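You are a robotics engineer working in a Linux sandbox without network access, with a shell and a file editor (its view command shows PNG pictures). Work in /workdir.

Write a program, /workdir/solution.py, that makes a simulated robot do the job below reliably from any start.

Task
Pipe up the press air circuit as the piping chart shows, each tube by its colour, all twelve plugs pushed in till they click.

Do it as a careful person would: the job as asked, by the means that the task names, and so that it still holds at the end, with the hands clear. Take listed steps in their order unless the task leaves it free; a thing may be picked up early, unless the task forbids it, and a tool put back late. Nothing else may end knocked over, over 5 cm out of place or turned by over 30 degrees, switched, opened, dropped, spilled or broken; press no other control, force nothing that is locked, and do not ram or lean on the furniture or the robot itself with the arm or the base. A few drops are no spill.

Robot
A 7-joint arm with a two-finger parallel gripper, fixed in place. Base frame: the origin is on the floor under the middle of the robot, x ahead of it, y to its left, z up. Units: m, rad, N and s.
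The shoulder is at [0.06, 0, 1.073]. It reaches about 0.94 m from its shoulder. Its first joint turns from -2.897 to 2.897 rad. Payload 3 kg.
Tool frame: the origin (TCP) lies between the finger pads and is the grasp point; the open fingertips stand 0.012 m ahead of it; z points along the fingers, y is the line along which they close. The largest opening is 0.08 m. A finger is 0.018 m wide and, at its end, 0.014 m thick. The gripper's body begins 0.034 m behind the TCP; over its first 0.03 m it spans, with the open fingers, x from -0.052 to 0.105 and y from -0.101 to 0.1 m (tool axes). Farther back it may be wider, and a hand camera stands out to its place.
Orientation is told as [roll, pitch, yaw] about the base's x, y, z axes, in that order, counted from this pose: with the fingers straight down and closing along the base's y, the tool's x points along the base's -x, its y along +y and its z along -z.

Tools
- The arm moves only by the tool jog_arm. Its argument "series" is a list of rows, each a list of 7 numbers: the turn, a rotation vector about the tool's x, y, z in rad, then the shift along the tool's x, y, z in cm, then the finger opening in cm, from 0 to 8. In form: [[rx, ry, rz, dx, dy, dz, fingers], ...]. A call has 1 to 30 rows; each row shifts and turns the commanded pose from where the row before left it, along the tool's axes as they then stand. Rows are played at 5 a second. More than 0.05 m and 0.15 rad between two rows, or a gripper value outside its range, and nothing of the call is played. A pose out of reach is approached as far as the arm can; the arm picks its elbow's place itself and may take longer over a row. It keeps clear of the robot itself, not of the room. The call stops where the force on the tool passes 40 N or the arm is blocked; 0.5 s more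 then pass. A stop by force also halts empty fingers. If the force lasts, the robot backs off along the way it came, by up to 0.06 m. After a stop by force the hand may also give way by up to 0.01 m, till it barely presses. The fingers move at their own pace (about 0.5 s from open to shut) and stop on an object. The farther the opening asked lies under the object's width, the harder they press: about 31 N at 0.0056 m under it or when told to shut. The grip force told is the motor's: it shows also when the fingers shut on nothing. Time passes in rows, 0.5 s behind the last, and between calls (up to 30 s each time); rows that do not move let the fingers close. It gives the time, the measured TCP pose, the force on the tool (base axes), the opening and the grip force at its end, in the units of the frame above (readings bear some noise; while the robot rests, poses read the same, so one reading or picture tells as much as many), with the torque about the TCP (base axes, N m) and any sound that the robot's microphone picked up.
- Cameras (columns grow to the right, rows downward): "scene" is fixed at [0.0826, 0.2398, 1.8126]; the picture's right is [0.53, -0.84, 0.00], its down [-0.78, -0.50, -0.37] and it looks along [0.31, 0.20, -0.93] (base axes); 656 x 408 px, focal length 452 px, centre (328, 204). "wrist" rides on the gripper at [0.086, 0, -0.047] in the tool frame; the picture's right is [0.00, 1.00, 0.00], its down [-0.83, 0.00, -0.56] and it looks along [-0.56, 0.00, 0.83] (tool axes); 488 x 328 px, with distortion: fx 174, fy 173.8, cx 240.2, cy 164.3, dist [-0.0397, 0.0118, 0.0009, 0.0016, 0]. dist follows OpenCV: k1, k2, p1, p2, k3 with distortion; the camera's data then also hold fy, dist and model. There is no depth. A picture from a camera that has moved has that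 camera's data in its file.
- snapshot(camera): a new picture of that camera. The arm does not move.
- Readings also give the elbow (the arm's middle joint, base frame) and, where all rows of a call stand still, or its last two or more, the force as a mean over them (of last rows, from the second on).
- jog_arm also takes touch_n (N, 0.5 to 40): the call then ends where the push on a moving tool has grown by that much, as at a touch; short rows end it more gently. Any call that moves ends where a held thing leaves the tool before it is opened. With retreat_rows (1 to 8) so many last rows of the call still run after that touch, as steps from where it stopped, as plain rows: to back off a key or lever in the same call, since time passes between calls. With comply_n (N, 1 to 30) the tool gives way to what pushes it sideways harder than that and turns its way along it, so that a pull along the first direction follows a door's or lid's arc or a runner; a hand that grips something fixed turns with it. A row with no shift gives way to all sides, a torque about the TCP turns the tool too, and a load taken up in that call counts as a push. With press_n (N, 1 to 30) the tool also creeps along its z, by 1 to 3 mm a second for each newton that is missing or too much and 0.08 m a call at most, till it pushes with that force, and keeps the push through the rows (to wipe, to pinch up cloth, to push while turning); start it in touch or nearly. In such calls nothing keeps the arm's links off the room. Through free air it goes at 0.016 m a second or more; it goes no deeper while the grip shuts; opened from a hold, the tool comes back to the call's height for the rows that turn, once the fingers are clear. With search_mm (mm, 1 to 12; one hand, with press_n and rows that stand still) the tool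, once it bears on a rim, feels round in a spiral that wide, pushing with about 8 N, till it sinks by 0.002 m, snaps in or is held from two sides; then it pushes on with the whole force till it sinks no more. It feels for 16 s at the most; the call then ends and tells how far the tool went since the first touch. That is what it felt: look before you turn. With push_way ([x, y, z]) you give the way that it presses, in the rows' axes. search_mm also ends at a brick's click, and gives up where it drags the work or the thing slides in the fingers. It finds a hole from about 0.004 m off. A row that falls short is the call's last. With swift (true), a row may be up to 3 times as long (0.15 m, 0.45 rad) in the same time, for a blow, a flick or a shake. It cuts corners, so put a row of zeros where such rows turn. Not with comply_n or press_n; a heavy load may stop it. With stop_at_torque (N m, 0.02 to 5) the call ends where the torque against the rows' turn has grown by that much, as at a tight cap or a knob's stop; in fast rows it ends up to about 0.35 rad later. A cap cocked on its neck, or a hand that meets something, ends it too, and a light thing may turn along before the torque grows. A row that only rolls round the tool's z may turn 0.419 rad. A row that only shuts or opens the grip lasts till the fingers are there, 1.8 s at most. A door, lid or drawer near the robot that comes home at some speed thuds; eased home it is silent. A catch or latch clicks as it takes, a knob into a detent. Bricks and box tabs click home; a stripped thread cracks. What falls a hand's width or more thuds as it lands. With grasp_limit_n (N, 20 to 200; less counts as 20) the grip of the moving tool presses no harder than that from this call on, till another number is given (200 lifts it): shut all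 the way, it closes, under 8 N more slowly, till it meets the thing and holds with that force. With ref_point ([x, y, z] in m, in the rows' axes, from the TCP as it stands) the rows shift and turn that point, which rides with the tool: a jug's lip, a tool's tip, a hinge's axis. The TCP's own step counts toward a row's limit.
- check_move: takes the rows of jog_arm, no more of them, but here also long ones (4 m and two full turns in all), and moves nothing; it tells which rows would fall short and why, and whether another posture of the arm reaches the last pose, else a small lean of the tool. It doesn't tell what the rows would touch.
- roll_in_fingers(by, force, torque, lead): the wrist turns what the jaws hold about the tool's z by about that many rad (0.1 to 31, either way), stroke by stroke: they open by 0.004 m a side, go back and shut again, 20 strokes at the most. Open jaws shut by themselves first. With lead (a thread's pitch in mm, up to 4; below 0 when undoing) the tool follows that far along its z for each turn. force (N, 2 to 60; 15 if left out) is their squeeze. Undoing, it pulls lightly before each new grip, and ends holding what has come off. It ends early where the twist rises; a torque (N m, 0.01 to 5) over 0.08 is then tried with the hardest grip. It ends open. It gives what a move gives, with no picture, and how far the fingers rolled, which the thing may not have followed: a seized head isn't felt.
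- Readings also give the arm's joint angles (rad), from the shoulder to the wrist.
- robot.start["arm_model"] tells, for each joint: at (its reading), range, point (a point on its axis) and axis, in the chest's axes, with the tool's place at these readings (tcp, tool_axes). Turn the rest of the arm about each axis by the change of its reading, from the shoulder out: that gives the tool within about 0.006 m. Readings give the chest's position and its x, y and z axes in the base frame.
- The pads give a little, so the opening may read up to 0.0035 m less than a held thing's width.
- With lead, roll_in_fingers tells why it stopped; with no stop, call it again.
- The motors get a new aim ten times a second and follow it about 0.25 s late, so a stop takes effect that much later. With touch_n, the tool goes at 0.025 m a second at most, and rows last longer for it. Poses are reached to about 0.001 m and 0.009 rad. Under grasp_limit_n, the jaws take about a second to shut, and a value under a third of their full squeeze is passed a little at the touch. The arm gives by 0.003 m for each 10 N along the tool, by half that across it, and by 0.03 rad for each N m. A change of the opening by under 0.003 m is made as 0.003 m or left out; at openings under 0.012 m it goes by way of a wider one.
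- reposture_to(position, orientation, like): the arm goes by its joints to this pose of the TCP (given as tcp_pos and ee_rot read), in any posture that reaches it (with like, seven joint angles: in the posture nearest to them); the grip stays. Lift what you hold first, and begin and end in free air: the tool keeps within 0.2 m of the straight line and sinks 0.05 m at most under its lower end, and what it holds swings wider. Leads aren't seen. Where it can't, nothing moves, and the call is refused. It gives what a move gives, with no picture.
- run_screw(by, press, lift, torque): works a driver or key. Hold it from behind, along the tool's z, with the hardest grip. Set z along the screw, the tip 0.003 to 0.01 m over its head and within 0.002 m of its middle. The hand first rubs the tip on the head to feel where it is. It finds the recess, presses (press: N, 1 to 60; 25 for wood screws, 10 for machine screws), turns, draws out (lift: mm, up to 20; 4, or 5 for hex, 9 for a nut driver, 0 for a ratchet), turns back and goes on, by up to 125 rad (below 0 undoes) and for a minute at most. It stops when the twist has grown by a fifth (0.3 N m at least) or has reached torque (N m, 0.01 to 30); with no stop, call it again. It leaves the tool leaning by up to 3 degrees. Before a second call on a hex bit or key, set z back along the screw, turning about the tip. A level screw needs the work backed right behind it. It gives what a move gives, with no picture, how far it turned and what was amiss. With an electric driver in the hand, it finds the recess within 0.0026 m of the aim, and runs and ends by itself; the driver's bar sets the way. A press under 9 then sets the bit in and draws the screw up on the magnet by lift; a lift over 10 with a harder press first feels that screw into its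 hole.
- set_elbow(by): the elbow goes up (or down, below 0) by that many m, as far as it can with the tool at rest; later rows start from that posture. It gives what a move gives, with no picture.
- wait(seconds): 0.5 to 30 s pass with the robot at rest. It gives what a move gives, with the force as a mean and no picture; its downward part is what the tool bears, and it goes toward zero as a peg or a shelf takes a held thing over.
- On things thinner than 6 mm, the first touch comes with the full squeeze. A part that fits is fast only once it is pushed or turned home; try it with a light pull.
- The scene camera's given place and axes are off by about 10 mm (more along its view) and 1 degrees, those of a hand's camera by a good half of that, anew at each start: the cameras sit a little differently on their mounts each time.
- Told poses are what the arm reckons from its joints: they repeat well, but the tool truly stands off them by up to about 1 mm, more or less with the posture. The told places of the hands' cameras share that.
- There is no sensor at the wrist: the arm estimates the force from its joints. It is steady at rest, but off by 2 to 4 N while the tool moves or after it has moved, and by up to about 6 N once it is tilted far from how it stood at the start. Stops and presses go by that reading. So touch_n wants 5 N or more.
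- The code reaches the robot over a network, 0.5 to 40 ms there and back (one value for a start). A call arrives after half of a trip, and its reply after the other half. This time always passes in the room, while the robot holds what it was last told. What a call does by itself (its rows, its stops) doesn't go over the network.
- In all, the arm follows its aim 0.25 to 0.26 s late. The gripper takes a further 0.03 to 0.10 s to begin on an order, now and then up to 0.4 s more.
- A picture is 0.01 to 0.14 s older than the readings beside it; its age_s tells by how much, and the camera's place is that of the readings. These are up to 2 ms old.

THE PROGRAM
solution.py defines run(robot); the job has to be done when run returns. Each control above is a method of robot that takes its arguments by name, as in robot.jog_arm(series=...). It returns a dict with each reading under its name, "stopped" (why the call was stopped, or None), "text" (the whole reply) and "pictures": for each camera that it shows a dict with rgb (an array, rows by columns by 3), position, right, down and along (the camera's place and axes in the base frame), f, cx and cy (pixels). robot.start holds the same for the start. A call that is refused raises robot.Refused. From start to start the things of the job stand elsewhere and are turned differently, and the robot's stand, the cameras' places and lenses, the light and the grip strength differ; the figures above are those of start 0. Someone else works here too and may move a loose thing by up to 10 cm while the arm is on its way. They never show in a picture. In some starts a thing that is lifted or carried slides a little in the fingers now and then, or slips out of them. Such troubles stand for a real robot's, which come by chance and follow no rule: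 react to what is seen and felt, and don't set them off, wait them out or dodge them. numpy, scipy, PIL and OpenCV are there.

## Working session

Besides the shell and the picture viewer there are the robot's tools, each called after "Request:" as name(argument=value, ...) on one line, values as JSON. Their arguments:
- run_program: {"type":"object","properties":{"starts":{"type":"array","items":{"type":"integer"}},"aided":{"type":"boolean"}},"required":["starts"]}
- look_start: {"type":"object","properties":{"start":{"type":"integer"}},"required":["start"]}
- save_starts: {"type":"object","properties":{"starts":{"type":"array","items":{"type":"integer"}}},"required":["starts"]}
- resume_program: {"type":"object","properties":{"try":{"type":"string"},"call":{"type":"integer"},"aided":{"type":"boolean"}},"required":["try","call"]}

Start 0 reads:
time_s: 0.0
tcp_pos: [0.4398, 0.0607, 1.1332]
ee_rot: [0.0, 0.002, 0.0]
wrist_force: [0.0, 0.0, 0.0]
ft_torque: [0.0, 0.0, 0.0]
gripper_width: 0.08
gripper_force: 0.1
joint angles: [0.119, -0.545, 0.033, 2.443, 0.017, 1.244, 0.141]
elbow: [-0.0331, -0.0079, 1.3861]
chest position: [0.0001, 0.0001, 1.073]
chest axes: [[1.0, 0.0, 0.0], [0.0, 1.0, 0.0], [0.0, 0.0, 1.0]]
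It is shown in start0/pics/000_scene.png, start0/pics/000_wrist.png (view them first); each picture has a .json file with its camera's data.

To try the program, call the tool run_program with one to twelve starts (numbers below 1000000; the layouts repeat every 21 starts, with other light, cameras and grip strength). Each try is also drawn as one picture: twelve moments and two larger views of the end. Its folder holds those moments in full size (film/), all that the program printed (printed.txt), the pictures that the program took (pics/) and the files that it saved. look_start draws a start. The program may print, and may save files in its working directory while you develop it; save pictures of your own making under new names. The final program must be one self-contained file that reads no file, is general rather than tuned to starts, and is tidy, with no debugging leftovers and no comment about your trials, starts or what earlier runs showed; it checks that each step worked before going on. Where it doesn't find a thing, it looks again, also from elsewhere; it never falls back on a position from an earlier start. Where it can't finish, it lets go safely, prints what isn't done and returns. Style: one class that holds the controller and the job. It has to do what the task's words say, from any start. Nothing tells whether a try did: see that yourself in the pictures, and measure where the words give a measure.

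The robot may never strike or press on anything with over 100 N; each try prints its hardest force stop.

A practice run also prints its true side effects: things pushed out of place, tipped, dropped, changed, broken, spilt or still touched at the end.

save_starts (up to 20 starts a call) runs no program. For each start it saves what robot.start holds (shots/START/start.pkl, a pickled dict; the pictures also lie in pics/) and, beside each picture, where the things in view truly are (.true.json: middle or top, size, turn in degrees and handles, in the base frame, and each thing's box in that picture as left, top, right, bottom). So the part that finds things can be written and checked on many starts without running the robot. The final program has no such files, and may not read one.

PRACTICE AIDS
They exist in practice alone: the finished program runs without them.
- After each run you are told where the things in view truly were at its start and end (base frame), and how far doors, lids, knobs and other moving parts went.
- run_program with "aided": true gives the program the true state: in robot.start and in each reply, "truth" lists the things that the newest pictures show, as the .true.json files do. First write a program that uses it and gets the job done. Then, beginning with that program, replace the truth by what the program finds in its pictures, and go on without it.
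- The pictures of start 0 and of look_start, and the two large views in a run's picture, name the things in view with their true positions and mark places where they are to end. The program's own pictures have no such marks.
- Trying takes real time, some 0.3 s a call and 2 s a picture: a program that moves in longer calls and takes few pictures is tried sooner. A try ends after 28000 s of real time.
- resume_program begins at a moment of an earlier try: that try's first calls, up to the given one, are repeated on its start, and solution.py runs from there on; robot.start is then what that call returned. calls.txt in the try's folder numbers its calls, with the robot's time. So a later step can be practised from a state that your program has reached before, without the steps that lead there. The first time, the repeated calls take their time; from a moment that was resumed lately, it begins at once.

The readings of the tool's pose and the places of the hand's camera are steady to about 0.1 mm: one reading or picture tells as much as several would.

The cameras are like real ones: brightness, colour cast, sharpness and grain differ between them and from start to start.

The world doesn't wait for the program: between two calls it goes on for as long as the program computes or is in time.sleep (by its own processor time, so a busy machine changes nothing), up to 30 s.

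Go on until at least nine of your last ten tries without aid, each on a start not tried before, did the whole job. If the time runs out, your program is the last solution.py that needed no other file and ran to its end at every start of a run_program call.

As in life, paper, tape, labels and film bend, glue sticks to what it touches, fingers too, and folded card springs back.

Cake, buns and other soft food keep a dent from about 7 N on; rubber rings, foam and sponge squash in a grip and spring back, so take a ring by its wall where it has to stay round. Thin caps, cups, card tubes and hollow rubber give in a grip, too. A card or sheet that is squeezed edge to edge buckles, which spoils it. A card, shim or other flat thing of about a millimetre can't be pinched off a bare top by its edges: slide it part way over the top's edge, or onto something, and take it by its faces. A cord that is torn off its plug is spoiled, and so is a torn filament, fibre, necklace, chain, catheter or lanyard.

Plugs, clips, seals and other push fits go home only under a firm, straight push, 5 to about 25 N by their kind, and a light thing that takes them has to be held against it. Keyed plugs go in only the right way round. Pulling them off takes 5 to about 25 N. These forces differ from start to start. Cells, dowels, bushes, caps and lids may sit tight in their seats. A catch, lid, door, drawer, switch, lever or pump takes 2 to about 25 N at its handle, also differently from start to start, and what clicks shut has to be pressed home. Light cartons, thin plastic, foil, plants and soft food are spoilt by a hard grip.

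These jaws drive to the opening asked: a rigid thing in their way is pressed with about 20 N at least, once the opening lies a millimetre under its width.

```bash
cd /workdir; ls -laR . | head -50; cat start0/pics/*.json; nproc; free -g; python3 -c "import cv2, scipy, numpy; print(cv2.__version__, scipy.__version__, numpy.__version__)"
```

```text
.:
total 16
drwxr-xr-x  4 agent agent 4096 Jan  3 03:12 .
drwxr-xr-x 22 root  root  4096 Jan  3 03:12 ..
drwxr-xr-x  2 agent agent 4096 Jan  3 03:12 pics
drwxr-xr-x  3 agent agent 4096 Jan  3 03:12 start0

./pics:
total 8
drwxr-xr-x 2 agent agent 4096 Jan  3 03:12 .
drwxr-xr-x 4 agent agent 4096 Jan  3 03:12 ..

./start0:
total 12
drwxr-xr-x 3 agent agent 4096 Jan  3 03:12 .
drwxr-xr-x 4 agent agent 4096 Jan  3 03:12 ..
drwxr-xr-x 2 agent agent 4096 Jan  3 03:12 pics

./start0/pics:
total 604
drwxr-xr-x 2 agent agent   4096 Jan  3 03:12 .
drwxr-xr-x 3 agent agent   4096 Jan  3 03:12 ..
-rw-r--r-- 1 agent agent    197 Jan  1  1970 000_scene.json
-rw-r--r-- 1 agent agent 366659 Jan  1  1970 000_scene.png
-rw-r--r-- 1 agent agent    271 Jan  1  1970 000_wrist.json
-rw-r--r-- 1 agent agent 232471 Jan  1  1970 000_wrist.png
{"position": [0.0826, 0.2398, 1.8126], "right": [0.5348, -0.845, 0.0], "down": [-0.7849, -0.4967, -0.3705], "along": [0.3131, 0.1981, -0.9288], "f": 451.8, "cx": 328.0, "cy": 204.0, "age_s": 0.027}{"position": [0.3542, 0.0602, 1.1808], "right": [-0.0004, 1.0, 0.0001], "down": [0.8272, 0.0003, 0.562], "along": [0.562, 0.0003, -0.8272], "f": 174.0, "cx": 240.2, "cy": 164.3, "fy": 173.8, "dist": [-0.0397, 0.0118, 0.0009, 0.0016, 0], "model": "radial", "age_s": 0.018}2
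               total        used        free      shared  buff/cache   available
Mem:               3           0           3           0           0           3
Swap:              0           0           0
4.12.0 1.16.1 2.3.5
```

View /workdir/start0/pics/000_scene.png

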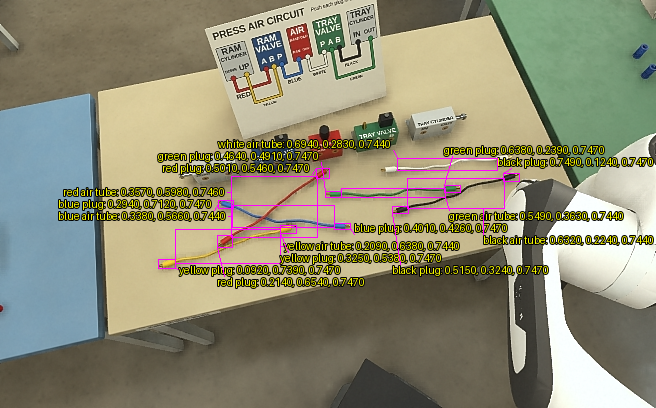

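View /workdir/start0/pics/000_wrist.png

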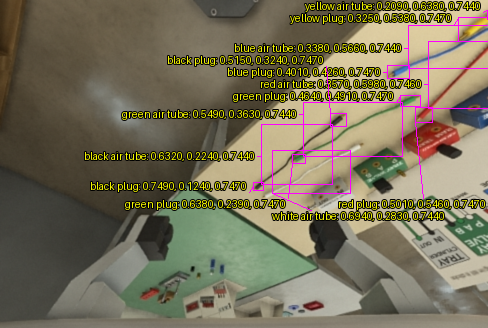

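Request:
save_starts(starts=[0,1,2,3,4,5,6,7,8,9,10,11,12,13,14,15,16,17,18,19])

```text
shots/0: start.pkl, pics/000_scene.true.json, pics/000_wrist.true.json
shots/1: start.pkl, pics/000_scene.true.json, pics/000_wrist.true.json
shots/2: start.pkl, pics/000_scene.true.json, pics/000_wrist.true.json
shots/3: start.pkl, pics/000_scene.true.json, pics/000_wrist.true.json
shots/4: start.pkl, pics/000_scene.true.json, pics/000_wrist.true.json
shots/5: start.pkl, pics/000_scene.true.json, pics/000_wrist.true.json
shots/6: start.pkl, pics/000_scene.true.json, pics/000_wrist.true.json
shots/7: start.pkl, pics/000_scene.true.json, pics/000_wrist.true.json
shots/8: start.pkl, pics/000_scene.true.json, pics/000_wrist.true.json
shots/9: start.pkl, pics/000_scene.true.json, pics/000_wrist.true.json
shots/10: start.pkl, pics/000_scene.true.json, pics/000_wrist.true.json
shots/11: start.pkl, pics/000_scene.true.json, pics/000_wrist.true.json
shots/12: start.pkl, pics/000_scene.true.json, pics/000_wrist.true.json
shots/13: start.pkl, pics/000_scene.true.json, pics/000_wrist.true.json
shots/14: start.pkl, pics/000_scene.true.json, pics/000_wrist.true.json
shots/15: start.pkl, pics/000_scene.true.json, pics/000_wrist.true.json
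shots/16: start.pkl, pics/000_scene.true.json, pics/000_wrist.true.json
shots/17: start.pkl, pics/000_scene.true.json, pics/000_wrist.true.json
shots/18: start.pkl, pics/000_scene.true.json, pics/000_wrist.true.json
shots/19: start.pkl, pics/000_scene.true.json, pics/000_wrist.true.json
```

Request:
look_start(start=1)

```text
time_s: 0.0
tcp_pos: [0.3148, 0.3695, 1.1269]
ee_rot: [0.0, 0.0, -0.002]
wrist_force: [0.0, 0.0, 0.0]
ft_torque: [0.0, 0.0, 0.0]
gripper_width: 0.0801
gripper_force: 0.0
joint angles: [0.948, -0.337, 0.017, 2.285, 0.005, 1.194, 0.963]
elbow: [0.043, -0.0211, 1.3991]
chest position: [0.0001, -0.0001, 1.0731]
chest axes: [[1.0, 0.0, 0.0], [0.0, 1.0, 0.0], [0.0, 0.0, 1.0]]
pictures: runs/002_start1/pics/000_scene.png, runs/002_start1/pics/000_wrist.png
```

```bash
cd /workdir; ls -R shots/0; cat shots/0/pics/000_scene.true.json; echo; python3 -c "
import pickle
d=pickle.load(open('shots/0/start.pkl','rb'))
for k,v in d.items():
    if k=='pictures':
        for c,p in v.items(): print(c,{a:(b if a!='rgb' else b.shape) for a,b in p.items()})
    else: print(k,v)
"
```

```text
shots/0:
pics
start.pkl

shots/0/pics:
000_scene.json
000_scene.png
000_scene.true.json
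000_wrist.json
000_wrist.png
000_wrist.true.json
{"time_s": 0.0, "things": [{"name": "yellow air tube", "centre": [0.209, 0.638, 0.744], "corners": [[0.311, 0.55, 0.747], [0.106, 0.726, 0.747], [0.106, 0.726, 0.747], [0.311, 0.55, 0.747]], "top_z": 0.747, "box": [175, 229, 280, 263]}, {"name": "yellow plug", "centre": [0.092, 0.739, 0.747], "size": [0.014, 0.014, 0.041], "yaw": -133.0, "tilt": 90, "foot_top_z": [0.74, 0.754], "box": [158, 259, 175, 268]}, {"name": "yellow plug", "centre": [0.325, 0.538, 0.747], "size": [0.014, 0.014, 0.041], "yaw": 51.0, "tilt": 90, "foot_top_z": [0.74, 0.754], "box": [280, 225, 296, 233]}, {"name": "blue air tube", "centre": [0.338, 0.566, 0.744], "corners": [[0.298, 0.694, 0.747], [0.298, 0.694, 0.747], [0.392, 0.443, 0.747], [0.392, 0.443, 0.747]], "top_z": 0.747, "box": [232, 205, 334, 227]}, {"name": "blue plug", "centre": [0.294, 0.712, 0.747], "size": [0.014, 0.014, 0.041], "yaw": 12.0, "tilt": 90, "foot_top_z": [0.74, 0.754], "box": [218, 200, 233, 208]}, {"name": "blue plug", "centre": [0.401, 0.426, 0.747], "size": [0.014, 0.014, 0.041], "yaw": -152.0, "tilt": 90, "foot_top_z": [0.74, 0.754], "box": [334, 223, 350, 229]}, {"name": "red air tube", "centre": [0.357, 0.598, 0.746], "corners": [[0.484, 0.553, 0.747], [0.231, 0.647, 0.747], [0.231, 0.647, 0.747], [0.484, 0.553, 0.747]], "top_z": 0.749, "box": [231, 176, 317, 237]}, {"name": "red plug", "centre": [0.214, 0.654, 0.747], "size": [0.014, 0.014, 0.041], "yaw": -111.0, "tilt": 90, "foot_top_z": [0.737, 0.757], "box": [217, 235, 232, 247]}, {"name": "red plug", "centre": [0.501, 0.546, 0.747], "size": [0.014, 0.014, 0.041], "yaw": 67.0, "tilt": 89, "foot_top_z": [0.737, 0.757], "box": [316, 168, 329, 178]}, {"name": "green air tube", "centre": [0.549, 0.363, 0.744], "corners":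 [[0.474, 0.476, 0.747], [0.474, 0.476, 0.747], [0.627, 0.253, 0.747], [0.627, 0.253, 0.747]], "top_z": 0.747, "box": [341, 188, 445, 197]}, {"name": "green plug", "centre": [0.464, 0.491, 0.747], "size": [0.014, 0.014, 0.041], "yaw": 34.0, "tilt": 90, "foot_top_z": [0.74, 0.754], "box": [325, 191, 341, 197]}, {"name": "green plug", "centre": [0.638, 0.239, 0.747], "size": [0.014, 0.014, 0.041], "yaw": -144.0, "tilt": 90, "foot_top_z": [0.74, 0.754], "box": [444, 185, 460, 192]}, {"name": "black air tube", "centre": [0.632, 0.224, 0.744], "corners": [[0.734, 0.136, 0.747], [0.529, 0.312, 0.747], [0.529, 0.312, 0.747], [0.734, 0.136, 0.747]], "top_z": 0.747, "box": [407, 178, 504, 208]}, {"name": "black plug", "centre": [0.515, 0.324, 0.747], "size": [0.014, 0.014, 0.041], "yaw": 50.0, "tilt": 90, "foot_top_z": [0.74, 0.754], "box": [392, 206, 408, 213]}, {"name": "black plug", "centre": [0.749, 0.124, 0.747], "size": [0.014, 0.014, 0.041], "yaw": -132.0, "tilt": 90, "foot_top_z": [0.74, 0.754], "box": [503, 173, 519, 181]}, {"name": "white air tube", "centre": [0.694, 0.283, 0.744], "corners": [[0.611, 0.389, 0.747], [0.611, 0.389, 0.747], [0.776, 0.176, 0.747], [0.776, 0.176, 0.747]], "top_z": 0.747, "box": [397, 158, 497, 170]}]}
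stopped None
text time_s: 0.0
tcp_pos: [0.4398, 0.0607, 1.1332]
ee_rot: [0.0, 0.002, 0.0]
wrist_force: [0.0, 0.0, 0.0]
ft_torque: [0.0, 0.0, 0.0]
gripper_width: 0.08
gripper_force: 0.1
joint angles: [0.119, -0.545, 0.033, 2.443, 0.017, 1.244, 0.141]
elbow: [-0.0331, -0.0079, 1.3861]
chest position: [0.0001, 0.0001, 1.073]
chest axes: [[1.0, 0.0, 0.0], [0.0, 1.0, 0.0], [0.0, 0.0, 1.0]]
time_s 0.0
tcp_pos [0.4398, 0.0607, 1.1332]
ee_rot [0.0, 0.002, 0.0]
wrist_force [0.0, 0.0, 0.0]
ft_torque [0.0, 0.0, 0.0]
gripper_width 0.08
gripper_force 0.1
joint angles [0.119, -0.545, 0.033, 2.443, 0.017, 1.244, 0.141]
elbow [-0.0331, -0.0079, 1.3861]
chest position [0.0001, 0.0001, 1.073]
chest axes [[1.0, 0.0, 0.0], [0.0, 1.0, 0.0], [0.0, 0.0, 1.0]]
scene {'position': array([0.0826, 0.2398, 1.8126]), 'right': array([ 0.5348, -0.845 ,  0.    ]), 'down': array([-0.7849, -0.4967, -0.3705]), 'along': array([ 0.3131,  0.1981, -0.9288]), 'f': 451.8, 'cx': 328.0, 'cy': 204.0, 'age_s': 0.027, 'rgb': (408, 656, 3)}
wrist {'position': array([0.3542, 0.0602, 1.1808]), 'right': array([-4.e-04,  1.e+00,  1.e-04]), 'down': array([8.272e-01, 3.000e-04, 5.620e-01]), 'along': array([ 5.620e-01,  3.000e-04, -8.272e-01]), 'f': 174.0, 'cx': 240.2, 'cy': 164.3, 'fy': 173.8, 'dist': array([-0.0397,  0.0118,  0.0009,  0.0016,  0.    ]), 'model': 'radial', 'age_s': 0.018, 'rgb': (328, 488, 3)}
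arm_model {'at': [0.11868, -0.54489, 0.03386, 2.44381, 0.01815, 1.24355, 0.14224], 'range': [[-2.86234, 2.86234], [-1.72788, 1.72788], [-2.86234, 2.86234], [0.10472, 3.03687], [-2.86234, 2.86234], [-0.57596, 3.12414], [-3.64774, 2.07694]], 'point': [[0.06, 0.0, 0.0], [0.06, 0.0, 0.0], [-0.1027, -0.0194, 0.2702], [-0.033, -0.0083, 0.313], [0.353, 0.0483, 0.2673], [0.353, 0.0483, 0.2673], [0.44, 0.0607, 0.1602]], 'axis': [[0.0, 0.0, 1.0], [-0.1184, 0.993, 0.0], [-0.5148, -0.0614, 0.8551], [-0.1472, 0.989, -0.0176], [0.9371, 0.1337, -0.3224], [-0.1414, 0.99, -0.0005], [-0.001, -0.0006, -1.0]], 'slides': [False, False, False, False, False, False, False], 'tcp': [0.4399, 0.0607, 0.0602], 'tool_axes': [[-1.0, 0.0003, 0.001], [0.0003, 1.0, -0.0006], [-0.001, -0.0006, -1.0]]}
```

View /workdir/runs/002_start1/pics/000_scene.png

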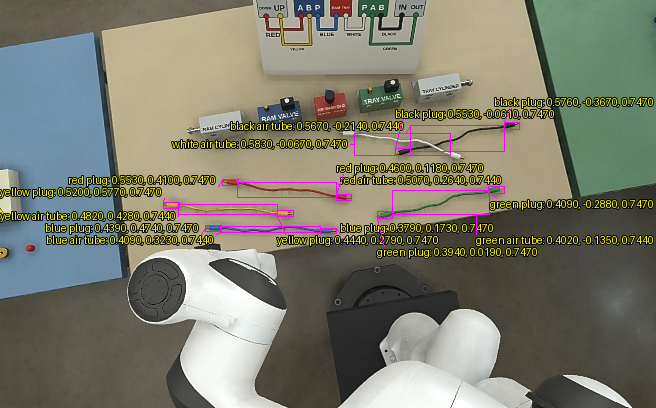

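```bash
cd /workdir; mkdir -p v; python3 -c "
import cv2,numpy as np,pickle
for k in range(0,20,4):
    ims=[]
    for s in range(k,k+4):
        d=pickle.load(open(f'shots/{s}/start.pkl','rb'))
        im=d['pictures']['scene']['rgb'][:,:,::-1].copy()
        im=cv2.resize(im,None,fx=1.5,fy=1.5,interpolation=cv2.INTER_CUBIC)
        cv2.putText(im,str(s),(5,25),0,1,(0,0,255),2)
        ims.append(im)
        print(s,d['tcp_pos'],d['ee_rot'],d['pictures']['scene']['position'],d['pictures']['scene']['f'],d['chest position'],d['pictures']['wrist']['f'],im.shape)
    cv2.imwrite(f'v/m{k}.png',np.vstack([np.hstack(ims[:2]),np.hstack(ims[2:])]))
"
```

```text
0 [0.4398, 0.0607, 1.1332] [0.0, 0.002, 0.0] [0.0826 0.2398 1.8126] 451.8 [0.0001, 0.0001, 1.073] 174.0 (612, 984, 3)
1 [0.3148, 0.3695, 1.1269] [0.0, 0.0, -0.002] [0.3224 0.1717 1.8963] 425.2 [0.0001, -0.0001, 1.0731] 174.0 (612, 984, 3)
2 [0.0439, 0.4031, 1.0568] [0.0, 0.0, 0.0] [0.3454 0.0972 1.775 ] 390.3 [0.0, 0.0, 1.073] 174.0 (612, 984, 3)
3 [-0.0191, 0.4062, 1.1185] [0.0, 0.0, 0.0] [0.2116 0.3388 1.8245] 486.8 [-0.0001, -0.0002, 1.0729] 174.0 (612, 984, 3)
4 [-0.0252, 0.3995, 1.0738] [0.0, 0.0, 0.0] [0.2272 0.3484 1.7951] 442.7 [0.0001, -0.0, 1.073] 174.0 (612, 984, 3)
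5 [0.3919, 0.2415, 1.1012] [0.0, 0.0, 0.003] [ 0.8032 -0.6835  1.7278] 560.5 [-0.0, 0.0001, 1.073] 174.0 (612, 984, 3)
6 [0.1398, 0.3657, 1.058] [0.0, 0.0, 0.0] [0.1904 0.3164 1.8449] 437.4 [0.0001, -0.0002, 1.073] 174.0 (612, 984, 3)
7 [0.4771, 0.2724, 1.0417] [0.002, -0.002, 0.002] [-0.0555  0.1907  2.2239] 560.5 [0.0001, 0.0001, 1.0732] 174.0 (612, 984, 3)
8 [-0.1442, 0.4634, 1.0799] [0.0, 0.0, 0.0] [0.0593 0.2489 1.7813] 445.1 [0.0, -0.0001, 1.073] 174.0 (612, 984, 3)
9 [0.3531, 0.3319, 1.054] [0.001, 0.003, -0.005] [0.0558 0.1797 2.2115] 560.5 [0.0002, 0.0001, 1.073] 174.0 (612, 984, 3)
10 [0.2092, 0.4929, 1.05] [-0.002, 0.0, 0.002] [ 0.4558 -0.2134  1.6345] 497.0 [0.0001, 0.0002, 1.073] 174.0 (612, 984, 3)
11 [0.4536, 0.3178, 1.0639] [0.0, 0.0, 0.0] [-0.0903  0.2437  2.121 ] 560.5 [0.0001, -0.0, 1.073] 174.0 (612, 984, 3)
12 [0.4442, 0.164, 1.029] [0.0, 0.0, 0.0] [0.2031 0.4152 1.8829] 419.8 [0.0, 0.0, 1.0731] 174.0 (612, 984, 3)
13 [0.1062, 0.3911, 1.0682] [0.0, 0.0, 0.0] [0.248  0.2023 1.8983] 429.2 [-0.0, 0.0, 1.0731] 174.0 (612, 984, 3)
14 [0.3854, 0.0121, 1.1208] [0.0, 0.0, 0.002] [0.4212 0.1291 1.8383] 422.4 [0.0, -0.0001, 1.0731] 174.0 (612, 984, 3)
15 [0.4791, 0.0803, 1.1105] [0.0, -0.002, -0.001] [0.3087 0.3047 1.8594] 458.6 [-0.0001, -0.0, 1.0728] 174.0 (612, 984, 3)
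16 [0.1855, 0.3511, 1.0296] [0.0, 0.0, 0.0] [ 0.626  -0.2713  1.5011] 406.4 [-0.0, -0.0001, 1.073] 174.0 (612, 984, 3)
17 [0.3576, 0.1147, 1.0896] [-0.002, 0.002, 0.0] [0.1363 0.2131 1.8917] 552.7 [0.0001, -0.0, 1.073] 174.0 (612, 984, 3)
18 [0.4865, 0.236, 1.0271] [0.0, 0.0, 0.002] [0.0445 0.4914 1.8273] 387.2 [0.0, 0.0001, 1.0731] 174.0 (612, 984, 3)
19 [0.2089, 0.4528, 1.0746] [0.002, -0.002, 0.0] [0.5333 0.0789 1.8617] 424.4 [-0.0001, 0.0002, 1.0732] 174.0 (612, 984, 3)
```

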